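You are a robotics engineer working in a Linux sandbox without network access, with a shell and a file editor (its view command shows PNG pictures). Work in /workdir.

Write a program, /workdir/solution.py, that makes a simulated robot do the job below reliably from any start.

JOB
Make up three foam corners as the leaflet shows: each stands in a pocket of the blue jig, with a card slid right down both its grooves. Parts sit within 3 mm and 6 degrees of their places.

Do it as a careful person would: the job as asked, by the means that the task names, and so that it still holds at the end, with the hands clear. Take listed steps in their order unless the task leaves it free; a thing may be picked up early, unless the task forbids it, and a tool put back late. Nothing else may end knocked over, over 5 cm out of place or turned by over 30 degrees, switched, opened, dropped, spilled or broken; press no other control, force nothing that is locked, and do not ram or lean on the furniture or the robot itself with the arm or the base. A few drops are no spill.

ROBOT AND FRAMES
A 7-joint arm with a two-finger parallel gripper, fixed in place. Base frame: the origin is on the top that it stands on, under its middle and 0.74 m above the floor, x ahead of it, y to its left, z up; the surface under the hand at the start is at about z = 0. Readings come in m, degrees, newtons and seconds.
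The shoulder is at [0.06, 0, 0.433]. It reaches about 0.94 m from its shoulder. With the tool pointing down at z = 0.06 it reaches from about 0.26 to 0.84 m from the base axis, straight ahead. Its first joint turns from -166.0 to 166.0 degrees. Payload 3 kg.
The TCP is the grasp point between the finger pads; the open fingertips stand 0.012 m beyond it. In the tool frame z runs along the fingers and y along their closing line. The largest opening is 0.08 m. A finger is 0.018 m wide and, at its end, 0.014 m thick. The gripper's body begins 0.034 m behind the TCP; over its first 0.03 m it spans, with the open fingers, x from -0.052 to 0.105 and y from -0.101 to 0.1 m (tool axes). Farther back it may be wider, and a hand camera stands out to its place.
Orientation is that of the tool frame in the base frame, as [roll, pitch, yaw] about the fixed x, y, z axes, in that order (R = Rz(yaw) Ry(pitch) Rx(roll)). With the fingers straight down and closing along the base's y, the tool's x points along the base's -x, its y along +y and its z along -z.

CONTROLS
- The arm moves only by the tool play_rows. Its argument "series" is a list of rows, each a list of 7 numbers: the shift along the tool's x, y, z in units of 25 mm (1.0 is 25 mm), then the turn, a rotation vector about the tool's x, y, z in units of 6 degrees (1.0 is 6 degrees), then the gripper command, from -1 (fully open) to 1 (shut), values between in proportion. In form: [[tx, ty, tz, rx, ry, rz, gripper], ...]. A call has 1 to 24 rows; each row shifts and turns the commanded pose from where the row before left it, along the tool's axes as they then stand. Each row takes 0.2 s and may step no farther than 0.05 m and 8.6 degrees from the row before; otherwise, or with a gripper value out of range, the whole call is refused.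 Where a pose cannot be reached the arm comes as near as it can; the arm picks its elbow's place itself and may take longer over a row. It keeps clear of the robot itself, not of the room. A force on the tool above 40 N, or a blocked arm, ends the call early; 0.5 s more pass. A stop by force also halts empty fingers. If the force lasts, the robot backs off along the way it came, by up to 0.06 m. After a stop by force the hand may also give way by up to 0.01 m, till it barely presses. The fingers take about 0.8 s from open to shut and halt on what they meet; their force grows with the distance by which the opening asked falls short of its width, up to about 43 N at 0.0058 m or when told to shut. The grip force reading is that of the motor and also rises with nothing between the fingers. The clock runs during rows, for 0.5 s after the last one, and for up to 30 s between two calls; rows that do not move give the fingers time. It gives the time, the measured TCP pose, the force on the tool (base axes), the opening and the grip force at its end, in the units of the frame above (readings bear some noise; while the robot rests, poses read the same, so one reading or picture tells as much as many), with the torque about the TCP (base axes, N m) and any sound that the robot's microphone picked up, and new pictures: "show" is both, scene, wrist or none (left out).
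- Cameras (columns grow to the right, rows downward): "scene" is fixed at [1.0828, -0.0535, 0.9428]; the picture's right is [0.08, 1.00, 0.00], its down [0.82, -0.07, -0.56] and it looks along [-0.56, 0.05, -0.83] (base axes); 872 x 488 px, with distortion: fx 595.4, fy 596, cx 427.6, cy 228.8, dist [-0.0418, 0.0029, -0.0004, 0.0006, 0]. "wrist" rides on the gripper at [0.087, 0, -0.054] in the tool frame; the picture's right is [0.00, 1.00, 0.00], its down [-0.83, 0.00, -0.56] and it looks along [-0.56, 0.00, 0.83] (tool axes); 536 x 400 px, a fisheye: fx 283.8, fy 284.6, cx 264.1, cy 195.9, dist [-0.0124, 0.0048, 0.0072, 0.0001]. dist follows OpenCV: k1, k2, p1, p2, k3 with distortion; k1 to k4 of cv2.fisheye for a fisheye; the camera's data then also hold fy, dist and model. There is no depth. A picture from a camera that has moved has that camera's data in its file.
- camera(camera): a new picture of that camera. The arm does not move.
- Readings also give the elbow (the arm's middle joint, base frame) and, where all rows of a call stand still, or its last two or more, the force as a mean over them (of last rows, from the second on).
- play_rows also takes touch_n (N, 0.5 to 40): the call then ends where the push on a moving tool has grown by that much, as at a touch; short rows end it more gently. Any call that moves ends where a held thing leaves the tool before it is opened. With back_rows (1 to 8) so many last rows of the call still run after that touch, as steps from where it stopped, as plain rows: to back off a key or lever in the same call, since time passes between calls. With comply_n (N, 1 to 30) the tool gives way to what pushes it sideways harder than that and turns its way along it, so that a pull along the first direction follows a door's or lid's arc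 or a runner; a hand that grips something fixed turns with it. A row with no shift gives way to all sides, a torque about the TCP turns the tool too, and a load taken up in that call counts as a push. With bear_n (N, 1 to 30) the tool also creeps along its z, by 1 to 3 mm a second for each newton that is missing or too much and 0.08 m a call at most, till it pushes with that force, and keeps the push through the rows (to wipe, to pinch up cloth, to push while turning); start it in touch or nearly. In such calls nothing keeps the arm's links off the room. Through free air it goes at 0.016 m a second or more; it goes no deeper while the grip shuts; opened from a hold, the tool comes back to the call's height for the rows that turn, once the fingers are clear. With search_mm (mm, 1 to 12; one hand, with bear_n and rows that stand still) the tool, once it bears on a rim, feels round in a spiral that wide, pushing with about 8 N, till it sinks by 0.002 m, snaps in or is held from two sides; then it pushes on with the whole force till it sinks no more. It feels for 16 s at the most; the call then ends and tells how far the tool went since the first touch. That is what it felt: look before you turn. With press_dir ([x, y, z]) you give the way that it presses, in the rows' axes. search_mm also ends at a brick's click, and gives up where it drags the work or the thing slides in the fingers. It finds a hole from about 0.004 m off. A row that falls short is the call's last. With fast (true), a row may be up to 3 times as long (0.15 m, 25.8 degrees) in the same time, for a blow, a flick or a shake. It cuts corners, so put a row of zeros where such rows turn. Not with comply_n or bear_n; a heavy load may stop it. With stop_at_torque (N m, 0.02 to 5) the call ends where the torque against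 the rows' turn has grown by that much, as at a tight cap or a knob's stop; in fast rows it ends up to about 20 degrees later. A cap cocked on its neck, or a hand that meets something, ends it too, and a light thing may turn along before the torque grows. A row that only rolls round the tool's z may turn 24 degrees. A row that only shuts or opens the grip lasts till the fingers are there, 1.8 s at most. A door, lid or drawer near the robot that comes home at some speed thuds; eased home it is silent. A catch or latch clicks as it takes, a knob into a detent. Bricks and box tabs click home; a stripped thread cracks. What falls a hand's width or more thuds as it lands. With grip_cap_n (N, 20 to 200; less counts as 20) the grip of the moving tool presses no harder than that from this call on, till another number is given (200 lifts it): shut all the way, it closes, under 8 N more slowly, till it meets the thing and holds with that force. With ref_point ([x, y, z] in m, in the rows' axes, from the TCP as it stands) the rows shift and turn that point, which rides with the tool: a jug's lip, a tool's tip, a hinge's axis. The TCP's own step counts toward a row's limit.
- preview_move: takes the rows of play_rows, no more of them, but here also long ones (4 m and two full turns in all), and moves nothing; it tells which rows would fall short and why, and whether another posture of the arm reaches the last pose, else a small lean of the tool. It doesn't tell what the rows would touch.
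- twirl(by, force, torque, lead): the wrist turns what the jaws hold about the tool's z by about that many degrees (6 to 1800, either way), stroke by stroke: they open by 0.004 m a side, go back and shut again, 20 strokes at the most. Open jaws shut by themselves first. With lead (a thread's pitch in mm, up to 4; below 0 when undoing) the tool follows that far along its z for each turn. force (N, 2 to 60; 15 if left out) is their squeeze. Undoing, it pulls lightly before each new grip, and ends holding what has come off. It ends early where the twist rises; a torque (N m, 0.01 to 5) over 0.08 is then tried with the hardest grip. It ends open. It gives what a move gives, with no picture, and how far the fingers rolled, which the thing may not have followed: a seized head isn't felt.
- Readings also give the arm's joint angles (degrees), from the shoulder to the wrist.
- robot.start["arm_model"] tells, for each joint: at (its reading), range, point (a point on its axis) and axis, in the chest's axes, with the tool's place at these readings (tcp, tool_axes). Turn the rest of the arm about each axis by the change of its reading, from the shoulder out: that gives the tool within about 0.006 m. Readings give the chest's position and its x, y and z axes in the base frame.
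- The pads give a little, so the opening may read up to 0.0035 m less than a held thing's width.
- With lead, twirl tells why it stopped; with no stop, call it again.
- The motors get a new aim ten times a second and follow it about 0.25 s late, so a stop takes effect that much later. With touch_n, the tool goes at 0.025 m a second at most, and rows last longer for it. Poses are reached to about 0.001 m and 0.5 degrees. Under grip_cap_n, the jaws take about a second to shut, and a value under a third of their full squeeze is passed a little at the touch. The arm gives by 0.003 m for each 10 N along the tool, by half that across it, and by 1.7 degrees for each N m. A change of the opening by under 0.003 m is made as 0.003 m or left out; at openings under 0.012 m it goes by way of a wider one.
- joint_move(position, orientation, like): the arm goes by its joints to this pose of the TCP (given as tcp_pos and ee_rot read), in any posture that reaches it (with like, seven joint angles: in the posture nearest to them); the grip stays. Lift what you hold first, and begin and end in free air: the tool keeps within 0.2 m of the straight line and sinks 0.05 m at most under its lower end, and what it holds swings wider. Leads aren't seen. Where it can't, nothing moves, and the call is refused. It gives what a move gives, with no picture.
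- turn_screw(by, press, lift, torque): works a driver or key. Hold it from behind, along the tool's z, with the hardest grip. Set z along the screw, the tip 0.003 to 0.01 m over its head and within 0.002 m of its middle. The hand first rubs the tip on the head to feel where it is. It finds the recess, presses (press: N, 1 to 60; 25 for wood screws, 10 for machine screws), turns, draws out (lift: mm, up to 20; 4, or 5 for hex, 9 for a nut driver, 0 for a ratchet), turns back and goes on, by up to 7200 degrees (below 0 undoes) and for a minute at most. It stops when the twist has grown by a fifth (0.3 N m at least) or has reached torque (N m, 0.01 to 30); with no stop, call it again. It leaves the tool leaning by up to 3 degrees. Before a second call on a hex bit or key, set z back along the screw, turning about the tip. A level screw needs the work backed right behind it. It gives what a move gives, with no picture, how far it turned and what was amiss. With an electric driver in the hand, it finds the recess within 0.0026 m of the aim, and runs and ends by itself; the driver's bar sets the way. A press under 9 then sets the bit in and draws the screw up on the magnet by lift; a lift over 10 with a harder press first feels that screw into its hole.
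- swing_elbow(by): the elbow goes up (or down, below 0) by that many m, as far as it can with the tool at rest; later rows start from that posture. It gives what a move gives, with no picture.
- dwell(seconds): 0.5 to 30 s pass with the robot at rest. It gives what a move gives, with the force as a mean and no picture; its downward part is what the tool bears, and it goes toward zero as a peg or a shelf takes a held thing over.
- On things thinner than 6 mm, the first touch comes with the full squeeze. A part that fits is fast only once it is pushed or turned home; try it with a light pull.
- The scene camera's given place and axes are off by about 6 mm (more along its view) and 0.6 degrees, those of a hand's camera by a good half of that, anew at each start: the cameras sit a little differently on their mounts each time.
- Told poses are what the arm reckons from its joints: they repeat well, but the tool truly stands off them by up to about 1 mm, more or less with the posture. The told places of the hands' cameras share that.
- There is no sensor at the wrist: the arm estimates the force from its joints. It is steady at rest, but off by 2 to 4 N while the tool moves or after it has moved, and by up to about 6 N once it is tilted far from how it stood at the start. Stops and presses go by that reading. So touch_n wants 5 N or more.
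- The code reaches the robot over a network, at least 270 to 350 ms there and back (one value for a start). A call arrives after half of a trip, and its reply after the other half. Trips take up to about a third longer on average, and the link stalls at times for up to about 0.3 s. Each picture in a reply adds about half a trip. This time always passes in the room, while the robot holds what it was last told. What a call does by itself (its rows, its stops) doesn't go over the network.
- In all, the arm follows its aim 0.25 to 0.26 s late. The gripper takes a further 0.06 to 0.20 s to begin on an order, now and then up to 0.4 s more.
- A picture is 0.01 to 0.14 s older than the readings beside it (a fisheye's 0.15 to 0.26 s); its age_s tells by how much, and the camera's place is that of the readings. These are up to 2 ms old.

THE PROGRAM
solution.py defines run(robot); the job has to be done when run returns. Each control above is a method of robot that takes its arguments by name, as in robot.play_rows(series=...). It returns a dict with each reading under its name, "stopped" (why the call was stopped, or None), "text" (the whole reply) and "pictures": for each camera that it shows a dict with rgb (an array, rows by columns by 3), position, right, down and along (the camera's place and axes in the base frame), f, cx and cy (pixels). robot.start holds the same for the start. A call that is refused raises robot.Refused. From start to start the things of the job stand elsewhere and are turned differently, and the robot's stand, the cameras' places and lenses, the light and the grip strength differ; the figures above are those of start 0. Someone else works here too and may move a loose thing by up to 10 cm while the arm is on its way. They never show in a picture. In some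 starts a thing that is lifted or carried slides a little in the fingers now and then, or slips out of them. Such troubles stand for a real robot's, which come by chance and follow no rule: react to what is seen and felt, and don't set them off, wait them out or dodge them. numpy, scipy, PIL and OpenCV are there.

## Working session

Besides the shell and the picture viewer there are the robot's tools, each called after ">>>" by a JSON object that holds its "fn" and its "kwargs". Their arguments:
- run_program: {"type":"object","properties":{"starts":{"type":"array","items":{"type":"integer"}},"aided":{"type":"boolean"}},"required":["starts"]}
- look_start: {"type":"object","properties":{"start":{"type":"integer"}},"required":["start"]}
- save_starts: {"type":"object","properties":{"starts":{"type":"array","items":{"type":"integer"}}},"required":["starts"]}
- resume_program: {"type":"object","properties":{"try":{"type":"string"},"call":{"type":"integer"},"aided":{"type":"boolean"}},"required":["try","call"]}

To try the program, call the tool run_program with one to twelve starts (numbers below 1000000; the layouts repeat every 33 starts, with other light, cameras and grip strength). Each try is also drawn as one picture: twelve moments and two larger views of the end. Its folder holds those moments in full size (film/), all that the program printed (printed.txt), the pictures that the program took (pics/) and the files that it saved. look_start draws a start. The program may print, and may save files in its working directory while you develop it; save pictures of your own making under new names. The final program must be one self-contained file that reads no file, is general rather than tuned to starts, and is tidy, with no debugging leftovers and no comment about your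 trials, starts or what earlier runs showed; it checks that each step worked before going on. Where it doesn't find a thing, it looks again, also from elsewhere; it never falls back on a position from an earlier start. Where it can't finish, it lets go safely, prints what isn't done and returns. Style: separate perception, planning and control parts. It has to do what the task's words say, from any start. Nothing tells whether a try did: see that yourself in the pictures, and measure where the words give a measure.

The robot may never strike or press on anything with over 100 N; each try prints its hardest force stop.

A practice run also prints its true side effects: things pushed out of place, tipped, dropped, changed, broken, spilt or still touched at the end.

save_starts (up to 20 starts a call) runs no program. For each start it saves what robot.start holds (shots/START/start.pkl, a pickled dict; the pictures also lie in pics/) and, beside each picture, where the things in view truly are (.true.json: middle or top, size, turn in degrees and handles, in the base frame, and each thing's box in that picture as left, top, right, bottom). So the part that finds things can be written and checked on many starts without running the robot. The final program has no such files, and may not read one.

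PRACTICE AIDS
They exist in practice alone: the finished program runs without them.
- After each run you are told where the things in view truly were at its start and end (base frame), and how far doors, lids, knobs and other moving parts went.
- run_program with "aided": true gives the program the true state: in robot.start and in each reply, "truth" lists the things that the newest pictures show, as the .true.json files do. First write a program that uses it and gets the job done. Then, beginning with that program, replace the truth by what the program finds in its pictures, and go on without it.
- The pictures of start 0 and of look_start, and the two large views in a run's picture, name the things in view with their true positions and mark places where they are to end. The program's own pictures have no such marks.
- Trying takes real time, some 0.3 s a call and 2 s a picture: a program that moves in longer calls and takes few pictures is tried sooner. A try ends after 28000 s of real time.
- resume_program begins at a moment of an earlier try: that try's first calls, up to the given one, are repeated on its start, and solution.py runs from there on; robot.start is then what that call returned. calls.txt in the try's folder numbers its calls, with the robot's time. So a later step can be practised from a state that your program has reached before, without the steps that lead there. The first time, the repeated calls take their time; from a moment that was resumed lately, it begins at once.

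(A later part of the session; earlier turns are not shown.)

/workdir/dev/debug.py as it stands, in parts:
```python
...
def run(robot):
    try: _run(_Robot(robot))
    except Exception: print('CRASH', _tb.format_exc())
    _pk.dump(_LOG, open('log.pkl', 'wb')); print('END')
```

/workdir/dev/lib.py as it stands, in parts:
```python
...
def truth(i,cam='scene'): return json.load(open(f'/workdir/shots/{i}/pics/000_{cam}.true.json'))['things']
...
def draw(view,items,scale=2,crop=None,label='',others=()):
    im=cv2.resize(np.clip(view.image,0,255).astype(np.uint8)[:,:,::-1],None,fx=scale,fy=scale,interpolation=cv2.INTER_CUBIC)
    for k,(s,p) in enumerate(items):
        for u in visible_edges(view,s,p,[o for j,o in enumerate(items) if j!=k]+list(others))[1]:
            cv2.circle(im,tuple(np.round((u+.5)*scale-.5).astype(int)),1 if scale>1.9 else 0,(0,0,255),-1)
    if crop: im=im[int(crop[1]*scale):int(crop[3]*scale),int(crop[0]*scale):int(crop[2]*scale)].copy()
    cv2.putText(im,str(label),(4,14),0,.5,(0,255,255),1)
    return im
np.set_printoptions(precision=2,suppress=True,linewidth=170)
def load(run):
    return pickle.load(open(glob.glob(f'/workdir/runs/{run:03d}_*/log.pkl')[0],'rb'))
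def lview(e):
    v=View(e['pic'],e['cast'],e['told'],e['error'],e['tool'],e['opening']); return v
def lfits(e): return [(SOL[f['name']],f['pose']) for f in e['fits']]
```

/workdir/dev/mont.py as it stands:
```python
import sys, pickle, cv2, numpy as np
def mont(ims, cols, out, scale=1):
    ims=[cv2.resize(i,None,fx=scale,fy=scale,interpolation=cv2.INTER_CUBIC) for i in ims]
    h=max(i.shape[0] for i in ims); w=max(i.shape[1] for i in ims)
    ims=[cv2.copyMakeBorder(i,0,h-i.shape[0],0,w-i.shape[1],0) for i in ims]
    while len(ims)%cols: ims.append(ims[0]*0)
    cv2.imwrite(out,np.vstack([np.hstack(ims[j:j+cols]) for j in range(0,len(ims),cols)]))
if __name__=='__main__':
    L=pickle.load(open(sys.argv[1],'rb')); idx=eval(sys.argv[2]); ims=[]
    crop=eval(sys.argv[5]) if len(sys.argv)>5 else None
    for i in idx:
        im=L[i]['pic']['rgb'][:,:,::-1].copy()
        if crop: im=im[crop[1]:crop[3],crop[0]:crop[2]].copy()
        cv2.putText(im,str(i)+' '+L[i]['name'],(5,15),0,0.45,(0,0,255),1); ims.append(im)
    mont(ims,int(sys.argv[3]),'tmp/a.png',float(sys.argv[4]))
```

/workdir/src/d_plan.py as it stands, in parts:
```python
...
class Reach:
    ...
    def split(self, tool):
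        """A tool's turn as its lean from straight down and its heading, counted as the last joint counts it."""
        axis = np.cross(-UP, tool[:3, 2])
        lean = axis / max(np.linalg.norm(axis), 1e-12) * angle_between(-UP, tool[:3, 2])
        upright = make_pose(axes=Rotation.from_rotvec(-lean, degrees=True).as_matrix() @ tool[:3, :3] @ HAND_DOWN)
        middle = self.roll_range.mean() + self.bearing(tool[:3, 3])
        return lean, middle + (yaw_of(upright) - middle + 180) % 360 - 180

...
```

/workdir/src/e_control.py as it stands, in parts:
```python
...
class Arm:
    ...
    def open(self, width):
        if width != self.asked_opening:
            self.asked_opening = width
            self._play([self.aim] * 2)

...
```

View /workdir/start0/pics/000_scene.png

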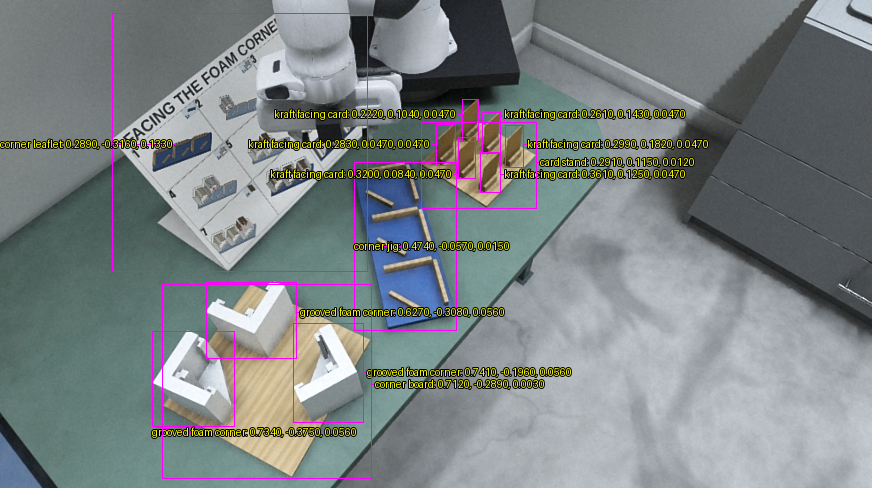

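```bash
cd /workdir && ls runs runs/013_start4 runs/013_start4/film | head -80; grep -n -E "TROUBLE|SHIFT|find |grasp|Not done|CRASH" runs/013_start4/printed.txt | cut -c1-170
```

```text
runs:
003_start26
004_start0
005_start0
006_start0
007_start0
008_start0
009_start1
009_start2
009_start4
009_start5
010_start1
011_start5
012_start5
013_start13
013_start4

runs/013_start4:
calls.txt
film
film.png
log.pkl
pics
printed.txt
solution.py

runs/013_start4/film:
00_0s.png
01_20s.png
02_63s.png
03_85s.png
04_118s.png
05_151s.png
06_211s.png
07_233s.png
08_315s.png
09_378s.png
10_413s.png
11_427s.png
3:   find corner jig (389.7 308.6 15.9 y-105.3 t0.2) merit 0.98  err [-12.3   2.5  15.9] -0.3 2.7s
4:   find corner jig (394.8 293.2 3.3 y-106.2 t1.5) merit 0.60  err [ -7.5 -12.5   3.3] -1.2 2.7s
5:   find corner jig (402.3 322.6 4.1 y-105.4 t1.2) merit 0.48  err [ 0.  16.6  4.1] -0.4 2.7s
6:   find corner jig (379.9 311.5 15.2 y-106.6 t0.6) merit 0.46  err [-22.1   5.3  15.2] -1.6 2.7s
11:   find corner jig (397.8 307.3 -0.6 y-105.0 t0.9) merit 0.90  err [-4.   1.2 -0.6] 0.0 0.9s
12:   find corner jig (396.3 293.0 -5.2 y-104.8 t0.4) merit 0.59  err [ -5.7 -13.1  -5.2] 0.2 0.9s
13:   find corner jig (383.7 292.2 1.3 y75.0 t1.1) merit 0.32  err [-18.6 -13.8   1.3] 0.0 0.9s
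14:   find corner jig (400.6 314.0 -3.9 y75.1 t0.5) merit 0.24  err [-1.3  7.9 -3.9] 0.1 0.9s
18:   find corner jig (401.9 303.4 -1.7 y-105.0 t0.3) merit 0.95  err [-0.2 -2.6 -1.7] -0.0 0.8s
19:   find corner jig (406.5 319.8 -2.5 y-105.0 t0.2) merit 0.44  err [ 4.6 13.8 -2.5] -0.0 0.8s
20:   find corner jig (399.0 293.3 -4.5 y74.7 t1.3) merit 0.33  err [ -3.1 -13.1  -4.5] -0.3 0.8s
21:   find corner jig (408.6 330.3 -8.0 y75.0 t0.2) merit 0.23  err [ 6.6 24.3 -8. ] 0.0 0.8s
26:   find corner jig (406.5 304.6 -0.3 y-105.1 t0.9) merit 0.96  err [ 4.2 -1.4 -0.3] -0.1 0.8s
27:   find corner jig (403.4 293.6 -2.2 y-105.1 t0.8) merit 0.64  err [  1.2 -12.3  -2.2] -0.1 0.8s
28:   find corner jig (399.7 287.6 -0.8 y74.9 t1.1) merit 0.39  err [ -2.5 -18.7  -0.8] -0.1 0.8s
29:   find corner jig (401.7 295.2 -4.2 y74.9 t1.0) merit 0.29  err [ -0.5 -10.9  -4.2] -0.1 0.8s
34:   find corner jig (405.3 308.7 -0.7 y-105.1 t0.5) merit 0.96  err [ 3.2  2.6 -0.7] -0.1 0.8s
35:   find corner jig (402.4 297.8 -2.3 y-105.2 t0.1) merit 0.57  err [ 0.4 -8.1 -2.3] -0.2 0.8s
36:   find corner jig (399.3 290.5 -1.7 y75.2 t1.3) merit 0.44  err [ -3.  -15.3  -1.7] 0.2 0.8s
37:   find corner jig (404.9 311.8 -1.9 y75.4 t1.5) merit 0.25  err [ 2.6  6.1 -1.9] 0.4 0.8s
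39:   find card stand (62.9 289.2 6.5 y179.7 t0.8) merit 0.79  err [-12.2   2.3   6.5] -0.3 1.6s
40:   find card stand (63.6 246.5 -4.5 y179.7 t0.6) merit 0.33  err [-11.5 -40.6  -4.5] -0.3 1.6s
41:   find card stand (62.6 288.9 9.3 y89.6 t0.7) merit 0.28  err [-12.5   1.9   9.3] 89.6 1.6s
42:   find card stand (62.1 255.8 11.1 y89.6 t0.5) merit 0.25  err [-12.9 -31.1  11.1] 89.6 1.6s
43:   find card stand (73.5 289.7 -0.8 y179.5 t0.0) merit 0.74  err [-1.5  2.7 -0.8] -0.5 1.4s
44:   find card stand (51.6 289.9 -0.1 y178.6 t0.0) merit 0.46  err [-23.4   2.9  -0.1] -1.4 1.4s
45:   find card stand (99.4 288.8 -0.2 y178.5 t0.0) merit 0.35  err [24.4  1.8 -0.2] -1.5 1.4s
46:   find card stand (74.4 288.8 0.0 y89.5 t0.1) merit 0.32  err [-0.6  1.8  0. ] 89.5 1.4s
47:   find card stand (74.8 288.4 0.4 y179.6 t0.0) merit 0.77  err [-0.2  1.4  0.4] -0.4 1.3s
48:   find card stand (92.3 289.0 0.4 y179.1 t0.0) merit 0.45  err [17.3  2.   0.4] -0.9 1.3s
49:   find card stand (74.9 288.3 0.4 y89.7 t0.0) merit 0.45  err [-0.1  1.3  0.4] 89.7 1.3s
50:   find card stand (65.1 277.1 -0.8 y8.5 t0.0) merit 0.40  err [-9.9 -9.9 -0.8] 8.5 1.3s
54:   find card stand (74.6 287.1 -0.4 y-0.1 t0.0) merit 0.69  err [-0.4  0.1 -0.4] -0.1 1.9s
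55:   find card stand (74.7 234.7 0.2 y0.1 t0.1) merit 0.54  err [ -0.3 -52.3   0.2] 0.1 1.9s
56:   find card stand (55.1 287.1 -2.5 y-0.2 t0.0) merit 0.40  err [-19.9   0.1  -2.5] -0.2 1.9s
57:   find card stand (74.6 287.1 -0.1 y89.9 t0.0) merit 0.30  err [-0.4  0.1 -0.1] 89.9 2.0s
65:SHIFT 0.075
80:   find grooved foam corner (854.9 227.3 11.1 y144.2 t5.4) merit 0.94  err [ 0.6 -6.7  5.9] 0.2 2.6s
81:   find grooved foam corner (626.8 228.0 14.3 y-82.6 t0.7) merit 0.91  err [-4.8 -3.3  8.3] -0.6 2.6s
82:   find grooved foam corner (680.4 357.7 13.7 y98.1 t1.1) merit 0.89  err [-1.5 -3.2  7.7] -0.9 2.6s
83:   find grooved foam corner (991.1 409.3 5.7 y-7.1 t1.7) merit 0.50  err [133.2 179.8   0.6] 28.9 2.6s
88:   find grooved foam corner (683.5 363.0 6.4 y98.8 t1.1) merit 0.91  err [1.8 1.3 0.4] -0.2 1.4s
89:   find grooved foam corner (632.2 230.8 5.8 y-82.2 t0.3) merit 0.88  err [ 1.   0.  -0.2] -0.2 1.4s
90:   find grooved foam corner (701.1 240.0 6.3 y98.3 t0.5) merit 0.59  err [69.9  9.3  0.3] 0.3 1.4s
91:   grasp ((1, 1, np.float64(0.056), 0, 0), np.True_, 'spare 176.1')
118:TROUBLE the corner doesn't go down
190:TROUBLE stopped in row 4: the held thing left the tool; the commanded pose is now the measured one
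206:   find card stand (75.2 366.4 -0.8 y1.4 t0.1) merit 0.69  err [-0.7  0.5 -0.8] -0.6 1.8s
207:   find card stand (76.7 313.4 0.3 y1.5 t0.1) merit 0.58  err [  0.7 -52.6   0.3] -0.5 1.8s
208:   find card stand (74.0 417.8 -0.1 y1.3 t0.0) merit 0.42  err [-2.  51.8 -0.1] -0.7 1.8s
209:   find card stand (55.9 365.9 -1.7 y1.3 t0.1) merit 0.40  err [-20.1  -0.   -1.7] -0.7 1.8s
210:TROUBLE the stand has moved
225:   find card stand (75.2 366.5 -0.7 y1.4 t0.1) merit 0.68  err [-0.7  0.5 -0.7] -0.6 1.8s
226:   find card stand (76.6 313.6 0.0 y1.3 t0.0) merit 0.55  err [  0.6 -52.4   0. ] -0.7 1.8s
227:   find card stand (61.4 366.1 -1.9 y1.5 t0.1) merit 0.46  err [-14.6   0.2  -1.9] -0.5 1.8s
228:   find card stand (74.0 417.9 -0.1 y1.4 t0.0) merit 0.41  err [-2.  51.9 -0.1] -0.6 1.8s
229:TROUBLE the stand has moved
240:   find grooved foam corner (431.9 408.5 10.1 y-106.4 t1.2) merit 0.95  err [ 3.  -3.9 -3.9] -1.4 2.3s
241:   find grooved foam corner (854.9 227.4 11.1 y144.2 t5.4) merit 0.94  err [ 0.5 -6.6  5.9] 0.2 2.3s
242:   find grooved foam corner (680.0 357.5 14.0 y97.9 t1.1) merit 0.93  err [-1.8 -3.2  8. ] -1.1 2.3s
243:   find grooved foam corner (991.3 409.6 5.7 y-7.1 t1.6) merit 0.50  err [133.3 179.9   0.6] 28.9 2.3s
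249:   find grooved foam corner (682.5 360.2 5.5 y98.5 t0.1) merit 0.97  err [ 1.6 -0.8 -0.5] -0.5 1.3s
250:   grasp ((1, -1, np.float64(0.056), 0, 0), np.True_, 'spare 76.0')
289:   find card stand (75.2 366.7 -0.6 y1.4 t0.1) merit 0.67  err [-0.7  0.8 -0.6] -0.6 1.7s
290:   find card stand (76.6 313.9 0.5 y1.3 t0.0) merit 0.58  err [  0.6 -52.1   0.5] -0.7 1.7s
291:   find card stand (74.1 418.1 0.2 y1.3 t0.0) merit 0.41  err [-1.9 52.1  0.2] -0.7 1.7s
292:   find card stand (51.7 366.1 -1.0 y1.3 t0.1) merit 0.38  err [-24.3   0.1  -1. ] -0.7 1.7s
293:TROUBLE the stand has moved
308:   find card stand (75.2 366.5 -0.7 y1.4 t0.1) merit 0.69  err [-0.8  0.6 -0.7] -0.6 1.8s
309:   find card stand (76.5 313.6 -0.1 y1.3 t0.0) merit 0.52  err [  0.5 -52.4  -0.1] -0.7 1.8s
310:   find card stand (60.8 366.1 -2.0 y1.5 t0.1) merit 0.48  err [-15.2   0.2  -2. ] -0.5 1.8s
311:   find card stand (74.0 417.9 -0.2 y1.3 t0.0) merit 0.43  err [-2.  51.9 -0.2] -0.7 1.8s
312:TROUBLE the stand has moved
327:   find card stand (75.0 366.6 -0.4 y1.4 t0.1) merit 0.67  err [-1.   0.7 -0.4] -0.6 1.8s
328:   find card stand (76.3 313.9 0.7 y1.3 t0.0) merit 0.57  err [  0.3 -52.1   0.7] -0.7 1.8s
329:   find card stand (60.6 366.2 -1.7 y1.4 t0.1) merit 0.47  err [-15.4   0.3  -1.7] -0.6 1.8s
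330:   find card stand (73.7 418.1 0.2 y1.4 t0.0) merit 0.42  err [-2.3 52.1  0.2] -0.6 1.8s
331:TROUBLE the stand has moved
346:   find card stand (75.3 366.7 -0.8 y1.4 t0.1) merit 0.69  err [-0.7  0.7 -0.8] -0.6 1.8s
347:   find card stand (76.7 313.8 0.2 y1.3 t0.0) merit 0.57  err [  0.7 -52.2   0.2] -0.7 1.8s
348:   find card stand (60.4 366.3 -2.3 y1.3 t0.1) merit 0.47  err [-15.6   0.3  -2.3] -0.7 1.8s
349:   find card stand (74.1 418.1 0.1 y1.3 t0.0) merit 0.41  err [-1.9 52.1  0.1] -0.7 1.8s
350:TROUBLE the stand has moved
365:   find card stand (75.3 366.5 -0.6 y1.4 t0.1) merit 0.68  err [-0.7  0.6 -0.6] -0.6 2.0s
366:   find card stand (76.6 313.7 0.1 y1.3 t0.0) merit 0.51  err [  0.6 -52.3   0.1] -0.7 2.0s
367:   find card stand (61.7 366.1 -2.3 y1.4 t0.1) merit 0.47  err [-14.3   0.1  -2.3] -0.6 2.0s
368:   find card stand (74.1 417.9 -0.0 y1.3 t0.0) merit 0.43  err [-1.9 51.9 -0. ] -0.7 2.0s
369:TROUBLE the stand has moved
384:   find card stand (75.5 366.5 -0.7 y1.4 t0.1) merit 0.69  err [-0.5  0.6 -0.7] -0.6 1.7s
385:   find card stand (76.8 313.6 -0.1 y1.3 t0.0) merit 0.51  err [  0.8 -52.4  -0.1] -0.7 1.7s
386:   find card stand (61.3 366.2 -1.7 y1.4 t0.1) merit 0.47  err [-14.7   0.2  -1.7] -0.6 1.7s
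387:   find card stand (74.3 418.0 -0.1 y1.3 t0.0) merit 0.43  err [-1.7 52.  -0.1] -0.7 1.7s
388:TROUBLE the stand has moved
399:   find grooved foam corner (431.9 408.5 10.0 y-106.3 t1.1) merit 0.96  err [ 3.1 -3.9 -4. ] -1.3 2.1s
400:   find grooved foam corner (399.4 297.1 8.7 y-106.1 t0.5) merit 0.95  err [ 0.5 -6.4 -5.3] -1.1 2.1s
401:   find grooved foam corner (854.9 227.4 11.2 y144.2 t5.4) merit 0.94  err [ 0.5 -6.6  5.9] 0.2 2.1s
402:   find grooved foam corner (992.1 410.8 6.2 y-7.5 t1.1) merit 0.47  err [133.6 180.7   1.2] 28.5 2.1s
408:TROUBLE no loose corner is to be seen
418:   find grooved foam corner (431.0 409.1 9.1 y-106.5 t0.6) merit 0.98  err [ 2.5 -3.7 -4.9] -1.5 2.3s
419:   find grooved foam corner (400.0 296.2 7.8 y-106.0 t0.9) merit 0.94  err [ 1.3 -7.1 -6.2] -1.0 2.3s
420:   find grooved foam corner (309.6 -185.1 6.4 y97.8 t7.9) merit 0.57  err [ -95.4 -492.5   -8.1] 22.8 2.3s
421:   find grooved foam corner (990.6 408.9 5.1 y-7.0 t2.0) merit 0.47  err [133.  179.6   0.1] 29.0 2.3s
426:TROUBLE no loose corner is to be seen
436:   find grooved foam corner (431.2 408.9 9.3 y-106.6 t0.6) merit 0.96  err [ 2.8 -3.8 -4.7] -1.6 2.1s
437:   find grooved foam corner (400.1 296.1 7.7 y-106.0 t0.9) merit 0.93  err [ 1.4 -7.1 -6.3] -1.0 2.1s
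438:   find grooved foam corner (309.5 -185.2 6.4 y97.8 t7.8) merit 0.57  err [ -95.5 -492.4   -8. ] 22.8 2.1s
439:   find grooved foam corner (990.5 408.5 5.4 y-7.1 t2.3) merit 0.53  err [132.9 179.5   0.4] 28.9 2.1s
444:TROUBLE no loose corner is to be seen
```

```bash
cd /workdir && sed -n 150,204p runs/013_start4/printed.txt | cut -c1-230
```

```text
70 141s feel<pinch_card<pick_card n9 p[ 34.1 310.4  77.7] r[180.0, 0.2, 1.4] w22.0 F[1.1, -1.7, -0.5] q[103  29 -20 159 -54 -12 -42]  
71 142s pinch<pinch_card<pick_card n2 p[ 34.  310.5  77.2] r[180.0, 0.2, 1.4] w1.5 F[1.6, -1.5, -0.8] q[104  29 -20 159 -54 -12 -42]  
72 144s move<pick_card<slide_card n3 p[ 33.9 310.2 102.4] r[180.0, 0.2, 1.4] w1.5 F[1.3, -0.2, -1.7] q[ 94  22 -12 161 -56  -5 -43]  
73 146s move<pick_card<slide_card n4 p[ 33.9 310.5 177.9] r[180.0, 0.2, 1.3] w1.5 F[1.0, -1.1, -2.2] q[ 47  -1  49 171   6  10 -91]  
74 147s picture<wrist<new n1 p[ 33.6 310.6 177.9] r[180.0, 0.2, 1.4] w1.5 F[1.2, -1.4, -2.5] q[ 48  -1  49 171   6  10 -91]  
   VIEW 20 wrist
75 151s move<travel<slide_card n17 p[443.1 396.3 211.3] r[180.0, 0.0, -105.3] w1.5 F[-0.1, -1.3, -1.3] q[ 29  22  17 127 -11  33 -21]  
76 152s picture<wrist<new n1 p[442.9 395.8 211.3] r[-179.8, 0.2, -105.4] w1.5 F[0.3, 0.0, -1.2] q[ 29  22  17 127 -12  32 -21]  
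   VIEW 21 wrist
   held card moved [-0.3  0.  -0. ] [0. 0. 0.]  err [ 0.2  1.2 -2.7] -0.4
   locate grooved foam corner (426.8 414.0 13.9 y-105.5 t0.2) merit 0.92 moved [-1.  -0.1 -0.2] [-0.1  0.1 -0.2]  err [-0.1  0.9 -0.1] -0.5
77 154s move<travel<slide_card n1 p[443.2 396.6 195.8] r[-179.8, 0.2, -105.6] w1.5 F[1.9, -0.5, 0.4] q[ 29  24  16 127 -13  31 -20]  
78 155s picture<wrist<new n1 p[442.8 396.1 195.3] r[-179.8, 0.2, -105.6] w1.5 F[2.2, -0.6, -0.4] q[ 29  24  16 127 -13  31 -20]  
   VIEW 22 wrist
   held card moved [ 0.2 -0.   0. ] [0. 0. 0.]  err [-0.   1.3 -2.7] 0.4
   locate grooved foam corner (426.4 413.6 13.9 y-105.3 t0.2) merit 0.91 moved [ 0.4 -0.3  0. ] [0.  0.  0.2]  err [-0.5  0.5 -0.1] -0.3
79 157s move<slide_card<attempt n1 p[443.1 396.5 192.4] r[-179.8, 0.2, -105.6] w1.5 F[2.2, -0.9, 0.6] q[ 29  24  16 127 -13  30 -20]  
80 159s feel<slide_card<attempt n5 p[443.2 395.8 183. ] r[179.7, 0.3, -105.1] w1.5 F[1.8, -1.4, -0.5] q[ 29  25  16 127 -13  29 -20]  
81 160s move<slide_card<attempt n1 p[445.9 395.9 183.2] r[179.7, 0.3, -105.1] w1.5 F[1.1, -2.4, -1.6] q[ 29  26  16 126 -13  30 -20]  
82 161s picture<wrist<new n1 p[445.8 395.9 183.1] r[179.7, 0.3, -105.1] w1.5 F[1.1, -2.4, -1.6] q[ 29  26  16 126 -13  30 -20]  
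   VIEW 23 wrist
83 164s feel<slide_card<attempt n9 p[445.6 395.5 170.7] r[179.9, -0.1, -105.2] w1.5 F[0.3, -0.3, -0.4] q[ 30  27  15 126 -14  29 -19]  
84 166s feel<slide_card<attempt n9 p[445.4 395.7 129.2] r[-180.0, -0.1, -105.2] w1.5 F[1.6, -1.0, -0.7] q[ 32  33  12 124 -17  24 -17]  
85 167s picture<wrist<new n1 p[445.4 395.6 129.1] r[-180.0, -0.1, -105.2] w1.5 F[1.7, -1.1, -0.8] q[ 32  33  12 124 -17  24 -17]  
   VIEW 24 wrist
86 169s open<release<slide_card n2 p[445.4 395.6 129.1] r[-180.0, -0.1, -105.2] w10.4 F[1.3, -1.1, -0.7] q[ 32  33  12 124 -17  24 -17]  
87 171s move<release<slide_card n3 p[445.2 395.6 174.8] r[-180.0, -0.1, -105.2] w10.4 F[1.5, -1.6, -1.5] q[ 30  27  15 126 -14  29 -19]  
88 174s move<travel<look_at n9 p[410.1 402.9 190.2] r[179.8, -4.3, -150.4] w10.4 F[2.0, -2.9, -1.6] q[ 38  23  10 128  -4  34  22]  
89 175s picture<wrist<new n1 p[410.1 402.8 190. ] r[179.8, -4.3, -150.1] w10.4 F[1.9, -2.9, -1.9] q[ 38  23  10 128  -4  34  22]  
   VIEW 25 wrist
90 176s open<pinch_card<pick_card n2 p[410.1 402.8 190. ] r[179.8, -4.3, -150.1] w22.4 F[1.9, -2.8, -1.9] q[ 38  23  10 128  -4  34  22]  
91 183s move<travel<pinch_card n24 p[118.4 311.8 124.8] r[179.8, 0.0, 1.6] w22.4 F[1.0, -2.0, -0.7] q[ 59  16   7 163 -54   2 -62]  
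92 184s picture<wrist<new n1 p[118.3 312.2 124.8] r[179.9, 0.0, 1.6] w22.4 F[1.2, -2.0, 0.4] q[ 59  16   7 163 -54   2 -62]  
   VIEW 26 wrist
   locate card stand (73.9 366.4 -1.6 y1.4 t0.2) merit 0.57 moved [-0.8  0.1  0.5] [ 0.1  0.1 -0.1]  err [-2.1  0.4 -1.6] -0.6
93 185s move<pinch_card<pick_card n1 p[116.9 312.9 109.8] r[179.9, 0.1, 1.2] w22.4 F[2.0, -1.4, -0.7] q[ 67  20  -1 160 -61   0 -54]  
94 188s feel<pinch_card<pick_card n8 p[116.9 312.4  77.2] r[179.8, 0.1, 1.2] w22.4 F[1.4, -1.4, -0.8] q[ 85  30 -19 154 -73 -10 -40]  
95 190s pinch<pinch_card<pick_card n2 p[117.2 312.7  77.5] r[179.9, 0.1, 1.1] w1.5 F[1.2, -1.9, -0.7] q[ 85  30 -19 154 -73 -10 -40]  
96 191s move<pick_card<slide_card n3 p[117.3 313.2 102.4] r[-179.8, 0.4, 1.2] w0.6 F[1.3, -0.6, -0.4] q[ 68  22  -4 158 -67  -2 -49]  
97 193s move<pick_card<slide_card n4 p[117.7 313.1 170.3] r[-179.8, 0.5, 1.2] w0.0 F[1.0, -1.6, -1.8] q[ 26   4  48 169 -15   8 -92] STOP stopped in row 4: the held thing left the tool; the commanded pose is now the measured one 
TROUBLE stopped in row 4: the held thing left the tool; the commanded pose is now the measured one
98 194s picture<wrist<new n1 p[117.6 313.1 170.3] r[-179.8, 0.4, 1.2] w0.0 F[1.6, -0.9, -1.7] q[ 27   4  48 169 -16   8 -91]  
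   VIEW 27 wrist
99 196s move<attempt<run n2 p[117.5 312.5 230. ] r[-179.7, 0.4, 1.2] w0.0 F[1.6, -0.8, -2.6] q[  37  -19   52  169   36   27 -126]  
100 197s picture<wrist<new n1 p[117.8 313.5 229.8] r[-179.8, 0.4, 1.2] w0.0 F[1.2, -1.8, -1.6] q[  37  -19   52  169   36   27 -126]  
   VIEW 28 wrist
101 198s picture<scene<new n1 p[117.8 313.5 229.8] r[-179.8, 0.4, 1.2] w0.0 F[1.3, -1.8, -1.6] q[  37  -19   52  169   36   27 -126]  
   VIEW 29 scene
102 200s open<pinch_card<pick_card n2 p[117.8 313.5 229.8] r[-179.8, 0.4, 1.2] w22.0 F[1.2, -1.9, -1.6] q[  37  -19   52  169   36   27 -126]  
103 202s move<travel<pinch_card n6 p[ 31.5 365.6 124.6] r[180.0, 0.2, 1.5] w22.0 F[1.9, -1.2, -0.4] q[ 51  23  30 154 -60  13 -43]  
104 204s picture<wrist<new n1 p[ 31.9 365.5 125. ] r[179.9, 0.2, 1.5] w22.0 F[1.9, -1.2, -0.3] q[ 51  23  30 154 -60  13 -43]  
   VIEW 30 wrist
   locate card stand (75.0 369.6 -1.1 y2.8 t0.1) merit 0.41 moved [1.2 3.2 0.5] [-0.  -0.   1.4]  err [-1.   3.6 -1.1] 0.8
105 207s move<travel<look_at n10 p[115.8 413.5 189.9] r[180.0, -4.1, 47.9] w22.0 F[0.9, -1.5, -0.7] q[  21   16   54  152  -45   21 -112]  
106 208s picture<wrist<new n1 p[115.8 413.4 190.3] r[180.0, -4.1, 47.8] w22.0 F[0.9, -1.6, -1.2] q[  21   16   54  152  -45   21 -112]  
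```

View /workdir/runs/013_start4/film.png

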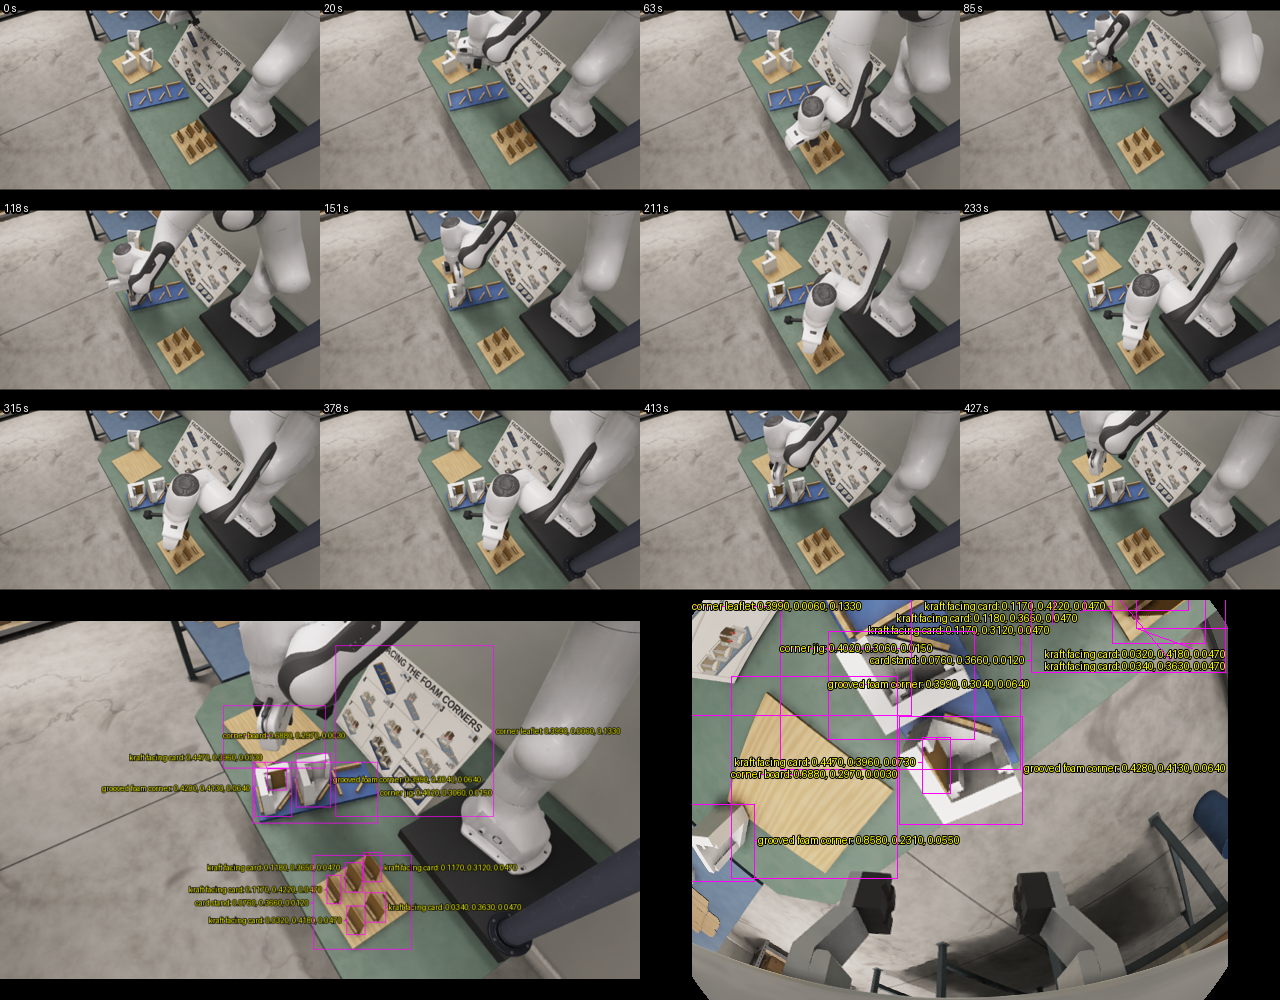

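```bash
cd /workdir && sed -i 's#def load(run):#def load(run, start=""):#; s#runs/{run:03d}_\*/log.pkl#runs/{run:03d}_start{start if start != "" else "*"}/log.pkl#' dev/lib.py && cat > dev/show.py <<'EOF'
# show.py run[_start] "[views]" cols scale "(crop)" [nofit]
exec(open('/workdir/dev/lib.py').read())
a=sys.argv[1].split('_')
L=load(int(a[0]),*a[1:]); idx=eval(sys.argv[2]); sc=float(sys.argv[4]); crop=eval(sys.argv[5]) if len(sys.argv)>5 else None
ims=[draw(lview(L[i]),[] if len(sys.argv)>6 else lfits(L[i]),sc,crop,f"{i} {L[i]['name']}") for i in idx]
mont(ims,int(sys.argv[3]),'/workdir/tmp/a.png')
EOF
python3 dev/show.py 13_4 "[19,20,22,26,27,30]" 3 1 None; python3 - <<'EOF'
exec(open('/workdir/dev/lib.py').read())
for t in truth(4): print(t['name'],t['centre'],t['yaw'])
L=load(13,4)
for i,e in enumerate(L[:12]):
    print(i,e['name'],e['call'],[ (np.round(t['centre'],3).tolist(),t['yaw']) for t in e['truth'] if 'foam' in t['name']])
EOF
```

```text
corner jig [0.402, 0.306, 0.015] -105.0
grooved foam corner [0.858, 0.231, 0.055] 144.0
kraft facing card [0.117, 0.344, 0.047] 180.0
kraft facing card [0.117, 0.285, 0.047] 180.0
grooved foam corner [0.631, 0.231, 0.056] -82.0
kraft facing card [0.117, 0.234, 0.047] 180.0
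kraft facing card [0.033, 0.34, 0.047] 180.0
grooved foam corner [0.681, 0.361, 0.056] 99.0
kraft facing card [0.033, 0.285, 0.047] 180.0
kraft facing card [0.033, 0.23, 0.047] 180.0
corner leaflet [0.399, 0.006, 0.133] -180.0
corner board [0.688, 0.297, 0.003] -174.0
0 survey 1 [([0.858, 0.231, 0.055], 144.0), ([0.631, 0.231, 0.056], -82.0), ([0.681, 0.361, 0.056], 99.0)]
1 survey 4 [([0.858, 0.231, 0.055], 144.0), ([0.631, 0.231, 0.056], -82.0), ([0.681, 0.361, 0.056], 99.0)]
2 survey 6 [([0.858, 0.231, 0.055], 144.0), ([0.631, 0.231, 0.056], -82.0), ([0.681, 0.361, 0.056], 99.0)]
3 survey 9 [([0.858, 0.231, 0.055], 144.0), ([0.631, 0.231, 0.056], -82.0), ([0.681, 0.361, 0.056], 99.0)]
4 survey 12 [([0.858, 0.231, 0.055], 144.0), ([0.631, 0.231, 0.056], -82.0), ([0.681, 0.361, 0.056], 99.0)]
5 look_at 14 [([0.858, 0.231, 0.055], 144.0), ([0.631, 0.231, 0.056], -82.0), ([0.681, 0.361, 0.056], 99.0)]
6 pinch_card 24 [([0.858, 0.231, 0.055], 144.0), ([0.631, 0.231, 0.056], -82.0), ([0.681, 0.361, 0.056], 99.0)]
7 pick_corner 32 [([0.858, 0.231, 0.055], 144.0), ([0.631, 0.231, 0.056], -82.0), ([0.681, 0.361, 0.056], 99.0)]
8 look_at 35 [([0.858, 0.231, 0.055], 144.0), ([0.631, 0.231, 0.056], -82.0), ([0.681, 0.361, 0.056], 99.0)]
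9 pick_corner 37 [([0.858, 0.231, 0.055], 144.0), ([0.631, 0.231, 0.056], -82.0), ([0.681, 0.361, 0.056], 99.0)]
10 see_held_corner 43 [([0.858, 0.231, 0.055], 144.0), ([0.631, 0.231, 0.187], -82.0), ([0.681, 0.361, 0.056], 99.0)]
11 see_held_corner 45 [([0.858, 0.231, 0.055], 144.0), ([0.427, 0.412, 0.187], -105.0), ([0.681, 0.361, 0.056], 99.0)]
```

View /workdir/tmp/a.png

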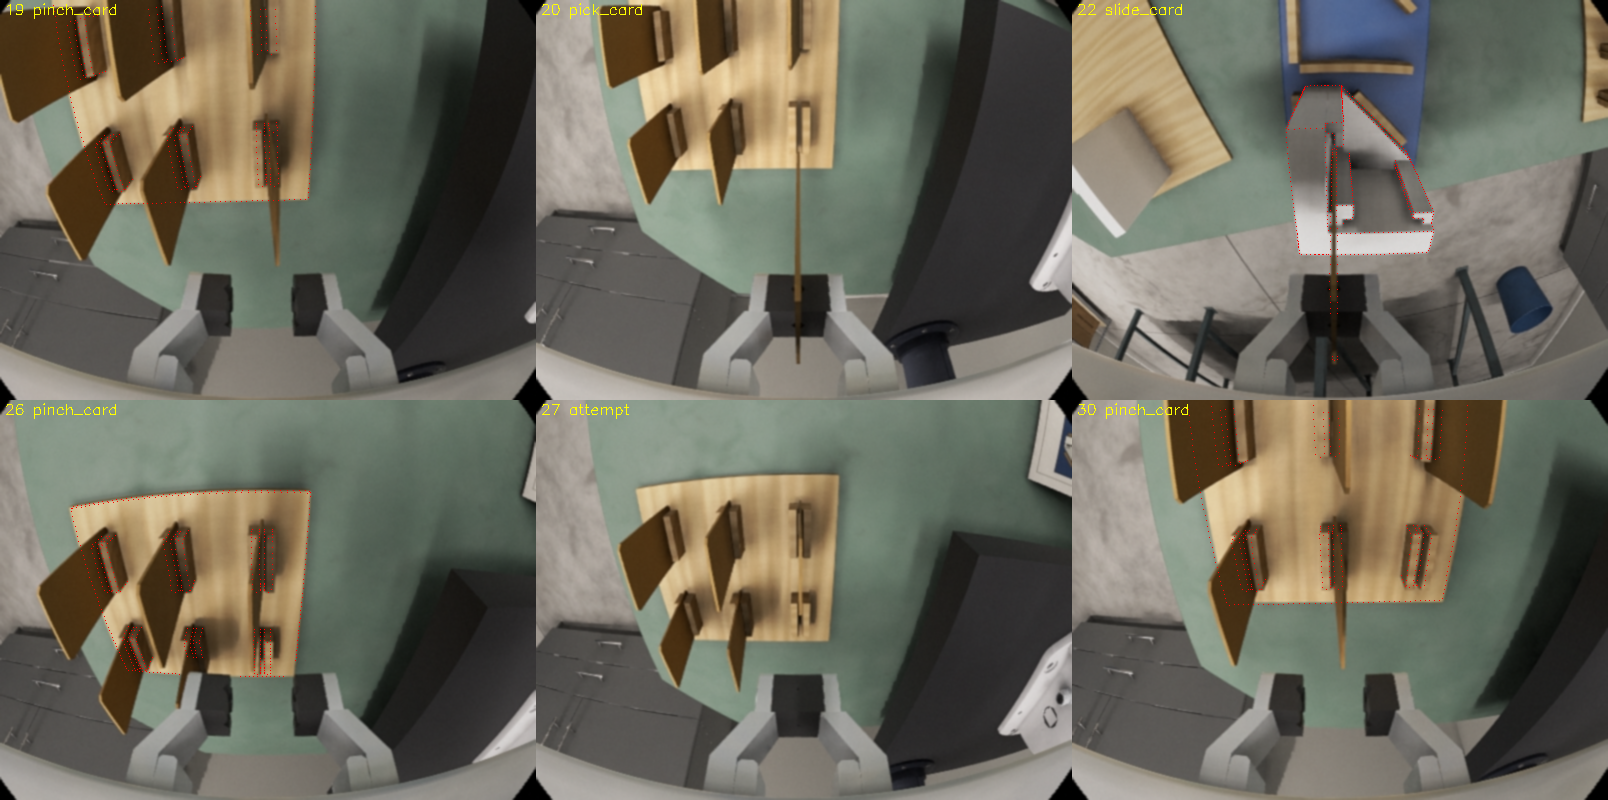

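```bash
cd /workdir && grep -E "^[0-9]+ [0-9]+s|TROUBLE|SHIFT|Not done" runs/013_start13/printed.txt | grep -v "picture<" | sed -E 's/ w[0-9.]+ F\[[^]]*\]//' | cut -c1-175 | sed -n 1,95p
```

```text
2 5s move<survey<run n1 p[473.  107.6 350.3] r[-180.0, 0.1, -180.0] q[ 12 -14   2 148   1  47  14]  
3 8s move<travel<survey n11 p[ 468.9 -124.7  260.3] r[-180.0, 0.1, 103.0] q[-10  -2  -8 151  -1  31  61]  
5 13s move<travel<survey n12 p[ 469.3 -124.2  190.6] r[179.9, 0.2, -176.7] q[-14   9  -3 151   2  20 -22]  
7 18s move<travel<survey n11 p[ 468.9 -124.1  259.8] r[179.9, 0.1, -96.8] q[ -18   -2    1  151    0   31 -100]  
9 23s move<travel<survey n10 p[ 469.4 -124.1  189.9] r[179.8, -0.2, -26.6] q[ -20   10    3  151   -2   19 -168]  
11 35s move<travel<look_at n8 p[372.5  67.5 190.7] r[179.8, -4.0, -19.7] q[  -6   -3   17  172   -9    8 -140]  
SHIFT 0.12
23 43s open<pinch_card<make_room n2 p[372.8  67.4 190.5] r[179.9, -3.9, -19.7] q[  -6   -3   17  172   -9    8 -140]  
24 46s move<travel<pinch_card n7 p[322.1  90.7 124.9] r[-180.0, 0.0, -44.9] q[ 22  15 -17 169 -56  -5 -73]  
26 48s move<pinch_card<make_room n1 p[323.8  90.  110. ] r[-180.0, 0.1, -44.9] q[ 30  20 -24 167 -57 -10 -72]  
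27 51s feel<pinch_card<make_room n9 p[323.7  90.4  77.6] r[-180.0, 0.0, -44.8] q[ 39  32 -29 164 -51 -19 -73]  
28 53s pinch<pinch_card<make_room n2 p[323.6  90.4  77.7] r[-180.0, 0.0, -44.8] q[ 39  32 -29 164 -51 -19 -73]  
29 57s move<slide_stand<make_room n16 p[411.  178.5  77.9] r[179.8, 0.0, -44.7] q[ 12  30   5 148 -47   4 -72]  
30 58s open<release<make_room n2 p[411.  178.5  77.8] r[179.8, 0.0, -44.7] q[ 12  30   5 148 -47   4 -72]  
31 60s move<release<make_room n3 p[411.1 178.4 121.8] r[179.8, 0.0, -44.7] q[  2  22  17 152 -40  10 -79]  
32 61s open<pick_corner<seat_corner n2 p[411.2 178.6 121.7] r[179.8, 0.0, -44.7] q[  2  22  17 152 -40  10 -79]  
34 71s move<travel<look_at n24 p[ 567.4 -269.   198.8] r[178.3, -3.5, 168.7] q[-28  26   0 119   1  39 -18]  
35 72s move<travel<look_at n3 p[ 589.2 -333.9  200.9] r[-179.8, -4.1, 147.6] q[-27  33  -5 107   4  45  -2]  
37 79s move<travel<pick_corner n14 p[ 627.3 -388.   145.2] r[180.0, -0.1, -132.9] q[-42  47   9  92 -10  41 -75]  
39 81s move<pick_corner<seat_corner n1 p[ 626.  -388.1  129.9] r[179.9, -0.1, -132.9] q[-42  49   9  92 -11  40 -75]  
40 84s feel<pick_corner<seat_corner n9 p[ 625.9 -388.1   95.1] r[179.9, -0.1, -132.9] q[-42  53   8  90 -11  38 -75]  
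41 86s pinch<pick_corner<seat_corner n2 p[ 625.8 -388.3   94.9] r[-179.8, 0.3, -133.0] q[-42  53   9  90 -11  37 -75]  
42 87s move<pick_corner<seat_corner n3 p[ 625.3 -387.6  114.2] r[-179.8, 0.3, -132.9] q[-42  51   9  92 -11  38 -75]  
43 89s move<pick_corner<seat_corner n5 p[ 625.6 -387.5  225.5] r[-179.8, 0.3, -133.0] q[-44  38  11  95  -9  47 -76]  
45 94s move<travel<seat_corner n13 p[ 506.8 -217.5  227.7] r[-179.8, 0.7, 136.0] q[-23  12  -3 139   0  29  18]  
47 97s move<travel<seat_corner n3 p[ 506.8 -216.3  130. ] r[179.9, 0.9, 135.5] q[-23  26  -2 137   2  16  17]  
49 99s move<seat_corner<attempt n1 p[ 507.2 -216.4  126.1] r[-179.7, 1.2, 135.5] q[-23  27  -3 136   2  15  18]  
50 101s feel<seat_corner<attempt n6 p[ 507.1 -216.2  104. ] r[-179.7, 1.2, 135.5] q[-23  31  -2 135   2  13  17]  
51 103s open<release<seat_corner n2 p[ 507.  -216.2  104.1] r[-179.7, 1.2, 135.5] q[-23  31  -2 135   2  13  17]  
52 104s move<release<seat_corner n3 p[ 506.3 -216.1  149.4] r[-179.7, 1.2, 135.5] q[-24  23  -2 138   0  18  19]  
54 107s open<pinch_card<pick_card n2 p[ 506.4 -216.1  149.2] r[-179.7, 1.2, 135.5] q[-24  23  -2 138   0  18  19]  
55 113s move<travel<pinch_card n24 p[333.3 116.6 190.8] r[-180.0, -0.3, -73.2] q[ -2  -7  30 174  15  13 -93]  
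56 117s move<travel<pinch_card n7 p[274.2 158.8 124.3] r[-179.8, -0.1, -44.6] q[ -57  -33  121  165   97   28 -165]  
58 120s move<pinch_card<pick_card n1 p[273.6 155.2 109.5] r[-179.9, 0.0, -43.6] q[ -60  -37  125  164  102   31 -169]  
59 122s feel<pinch_card<pick_card n8 p[273.3 155.8  77.8] r[-179.9, 0.0, -43.6] q[ -64  -45  132  160  110   34 -174]  
60 124s pinch<pinch_card<pick_card n2 p[273.4 155.8  77.9] r[-179.9, 0.0, -43.6] q[ -64  -45  132  160  110   34 -174]  
61 125s move<pick_card<slide_card n3 p[273.5 155.2 102.4] r[-179.9, 0.0, -43.6] q[ -62  -38  127  163  104   31 -171]  
62 127s move<pick_card<slide_card n4 p[274.2 155.1 178.1] r[180.0, 0.1, -43.6] q[ -29  -23   88  173   72   24 -148]  
64 134s move<travel<slide_card n24 p[ 483.5 -145.9  208.5] r[-179.8, -0.3, 164.2] q[-116  -46  103  142   66   50  -47]  
65 136s move<travel<slide_card n6 p[ 517.5 -206.6  209. ] r[179.8, 0.0, 135.1] q[-129  -52  106  132   68   55  -23]  
66 137s travel<slide_card<attempt n0 p[ 517.3 -206.6  209.3] r[-179.8, -0.3, 135.2] q[-156  -22  135  136   30   32    0]  out of reach, approached as far as the arm can: row 
68 140s move<travel<slide_card n1 p[ 517.6 -206.4  194.3] r[179.8, 0.0, 135.1] q[-156  -25  135  135   36   32   -5]  
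69 141s travel<slide_card<attempt n0 p[ 517.7 -206.3  193.9] r[179.8, 0.0, 135.1] q[-161  -23  140  136   31   30   -1]  out of reach, approached as far as the arm can: row 1
71 144s move<slide_card<attempt n1 p[ 517.9 -207.7  191.3] r[179.8, 0.0, 135.1] q[-160  -24  139  135   33   30   -3]  
72 145s feel<slide_card<attempt n5 p[ 517.5 -207.4  182.7] r[179.8, 0.0, 135.1] q[-154  -29  133  134   42   32   -9]  
73 146s move<slide_card<attempt n1 p[ 516.  -208.3  182.4] r[179.8, 0.0, 135.2] q[-152  -30  132  134   43   33  -10]  
75 150s feel<slide_card<attempt n9 p[ 516.2 -208.1  170.9] r[179.8, 0.0, 135.1] q[-146  -37  126  132   54   37  -17]  
76 153s feel<slide_card<attempt n9 p[ 516.5 -208.1  129. ] r[179.9, 0.0, 135.1] q[-146  -46  128  129   66   39  -24]  
78 155s open<release<slide_card n2 p[ 516.3 -208.1  128.9] r[179.9, 0.1, 135.1] q[-146  -46  128  129   66   39  -24]  
79 157s move<release<slide_card n3 p[ 516.5 -208.   174.3] r[179.8, 0.1, 135.1] q[-140  -42  120  132   60   42  -20]  
80 160s move<travel<look_at n9 p[ 541.2 -181.5  190. ] r[-179.9, -4.3, 90.1] q[-135  -46  115  128   63   52   27]  
81 161s travel<look_at<slide_card n0 p[ 540.7 -182.3  190.2] r[-180.0, -4.3, 90.3] q[-158  -26  139  131   38   36   41]  out of reach, approached as far as the arm can: row 1
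83 164s open<pinch_card<pick_card n2 p[ 540.8 -182.1  190.1] r[180.0, -4.4, 90.3] q[-158  -26  139  131   38   36   41]  
84 170s move<travel<pinch_card n24 p[393.2  30.6 189.9] r[-180.0, 1.0, -100.5] q[-125    2  129  168   -3   13  -73]  
85 173s move<travel<pinch_card n11 p[335.1  98.5 125.6] r[180.0, 0.1, -43.8] q[-126  -16  163  163   76    5 -174]  
87 176s move<pinch_card<pick_card n1 p[339.  100.6 110.5] r[179.9, 0.1, -43.4] q[-125  -21  163  159   86    6 -183]  
88 178s feel<pinch_card<pick_card n8 p[338.9 100.6  78.6] r[179.9, 0.1, -43.0] q[-110  -32  151  154  102   15 -194]  
89 180s pinch<pinch_card<pick_card n2 p[338.9 100.6  78.7] r[179.9, 0.1, -43.0] q[-110  -32  151  154  102   15 -194]  
90 181s move<pick_card<slide_card n3 p[338.8 100.7 104.2] r[179.9, 0.1, -42.9] q[-103  -28  144  158   93   16 -186]  
91 183s move<pick_card<slide_card n3 p[339.1 100.4 178.2] r[179.9, 0.1, -42.9] q[ -54   -9   86  171   42   13 -146]  
93 189s move<travel<slide_card n17 p[ 563.3 -206.9  208.5] r[179.8, 0.2, -135.2] q[-142  -40  120  125   52   46 -102]  
94 190s travel<slide_card<attempt n0 p[ 563.3 -206.6  208.1] r[179.9, 0.1, -135.1] q[-157  -29  136  127   34   37  -91]  out of reach, approached as far as the arm can: row 1
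96 193s move<travel<slide_card n1 p[ 563.7 -206.5  193.6] r[179.9, 0.1, -134.6] q[-157  -31  136  126   38   36  -94]  
97 194s travel<slide_card<attempt n0 p[ 563.7 -206.9  194.1] r[179.9, 0.2, -134.6] q[-162  -29  141  127   33   35  -90]  out of reach, approached as far as the arm can: row 1
99 196s move<slide_card<attempt n1 p[ 562.7 -206.9  191.4] r[-179.4, 0.2, -135.2] q[-160  -30  140  127   35   34  -91]  
100 198s feel<slide_card<attempt n5 p[ 562.8 -207.1  182.8] r[-179.4, 0.2, -135.2] q[-154  -35  134  126   44   36  -97]  
101 199s move<slide_card<attempt n1 p[ 565.1 -208.4  182.6] r[-179.7, -0.1, -134.9] q[-153  -36  133  125   44   37  -97]  
103 203s feel<slide_card<attempt n9 p[ 565.3 -208.6  170.3] r[-179.7, 0.0, -134.9] q[-147  -43  126  124   55   42 -104]  
104 206s feel<slide_card<attempt n9 p[ 564.6 -208.4  128.6] r[-179.7, -0.1, -134.8] q[-149  -50  129  121   63   41 -108]  
106 208s open<release<slide_card n2 p[ 564.5 -208.4  128.8] r[-179.7, 0.0, -134.9] q[-149  -50  129  121   63   41 -108]  
107 210s move<release<slide_card n3 p[ 564.2 -208.3  174.6] r[-179.7, 0.0, -134.8] q[-144  -45  123  124   58   44 -105]  
108 215s move<travel<look_at n21 p[ 541.7 -182.8  189.9] r[179.9, -3.9, 90.2] q[-131  -55  109  127   71   60   23]  
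109 217s travel<look_at<slide_card n0 p[ 541.9 -182.3  190. ] r[-180.0, -4.0, 90.4] q[-160  -26  141  131   36   35   42]  out of reach, approached as far as the arm can: row 
111 220s open<pick_corner<seat_corner n2 p[ 541.6 -182.3  189.8] r[-180.0, -4.0, 90.4] q[-160  -26  141  131   36   35   42]  
113 226s move<travel<look_at n10 p[ 647.4 -375.2  196.5] r[180.0, -4.0, 134.1] q[-164  -92   91   82   91   92  -20]  out of reach, approached as far as the arm can: row 9 (ro
TROUBLE the arm fell short
115 228s move<attempt<run n1 p[ 647.  -375.2  230.4] r[-180.0, -3.9, 134.0] q[-164  -86   93   82   84   91  -19]  
119 236s move<travel<look_at n2 p[ 647.  -375.3  230.1] r[-180.0, -3.9, 134.0] q[-164  -86   93   82   84   91  -19]  out of reach, approached as far as the arm can: row 1 (ro
TROUBLE the arm fell short
124 245s move<travel<look_at n2 p[ 647.  -375.3  230.1] r[-180.0, -3.9, 134.0] q[-164  -86   93   82   84   91  -19]  out of reach, approached as far as the arm can: row 1 (ro
TROUBLE the arm fell short
129 253s move<travel<look_at n2 p[ 647.  -375.3  230.1] r[-180.0, -3.9, 134.0] q[-164  -86   93   82   84   91  -19]  out of reach, approached as far as the arm can: row 1 (ro
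TROUBLE the arm fell short
134 262s move<travel<look_at n2 p[ 647.  -375.3  230.1] r[-180.0, -3.9, 134.0] q[-164  -86   93   82   84   91  -19]  out of reach, approached as far as the arm can: row 1 (ro
TROUBLE the arm fell short
139 271s move<travel<look_at n2 p[ 647.  -375.3  230.1] r[-180.0, -3.9, 134.0] q[-164  -86   93   82   84   91  -19]  out of reach, approached as far as the arm can: row 1 (ro
TROUBLE the arm fell short
143 276s move<run<run n2 p[ 647.5 -374.4  280.1] r[-180.0, -3.9, 134.0] q[-164  -80   92   81   79   93  -19]  out of reach, approached as far as the arm can: row 2 (row 2: jo
Not done: the arm fell short
```

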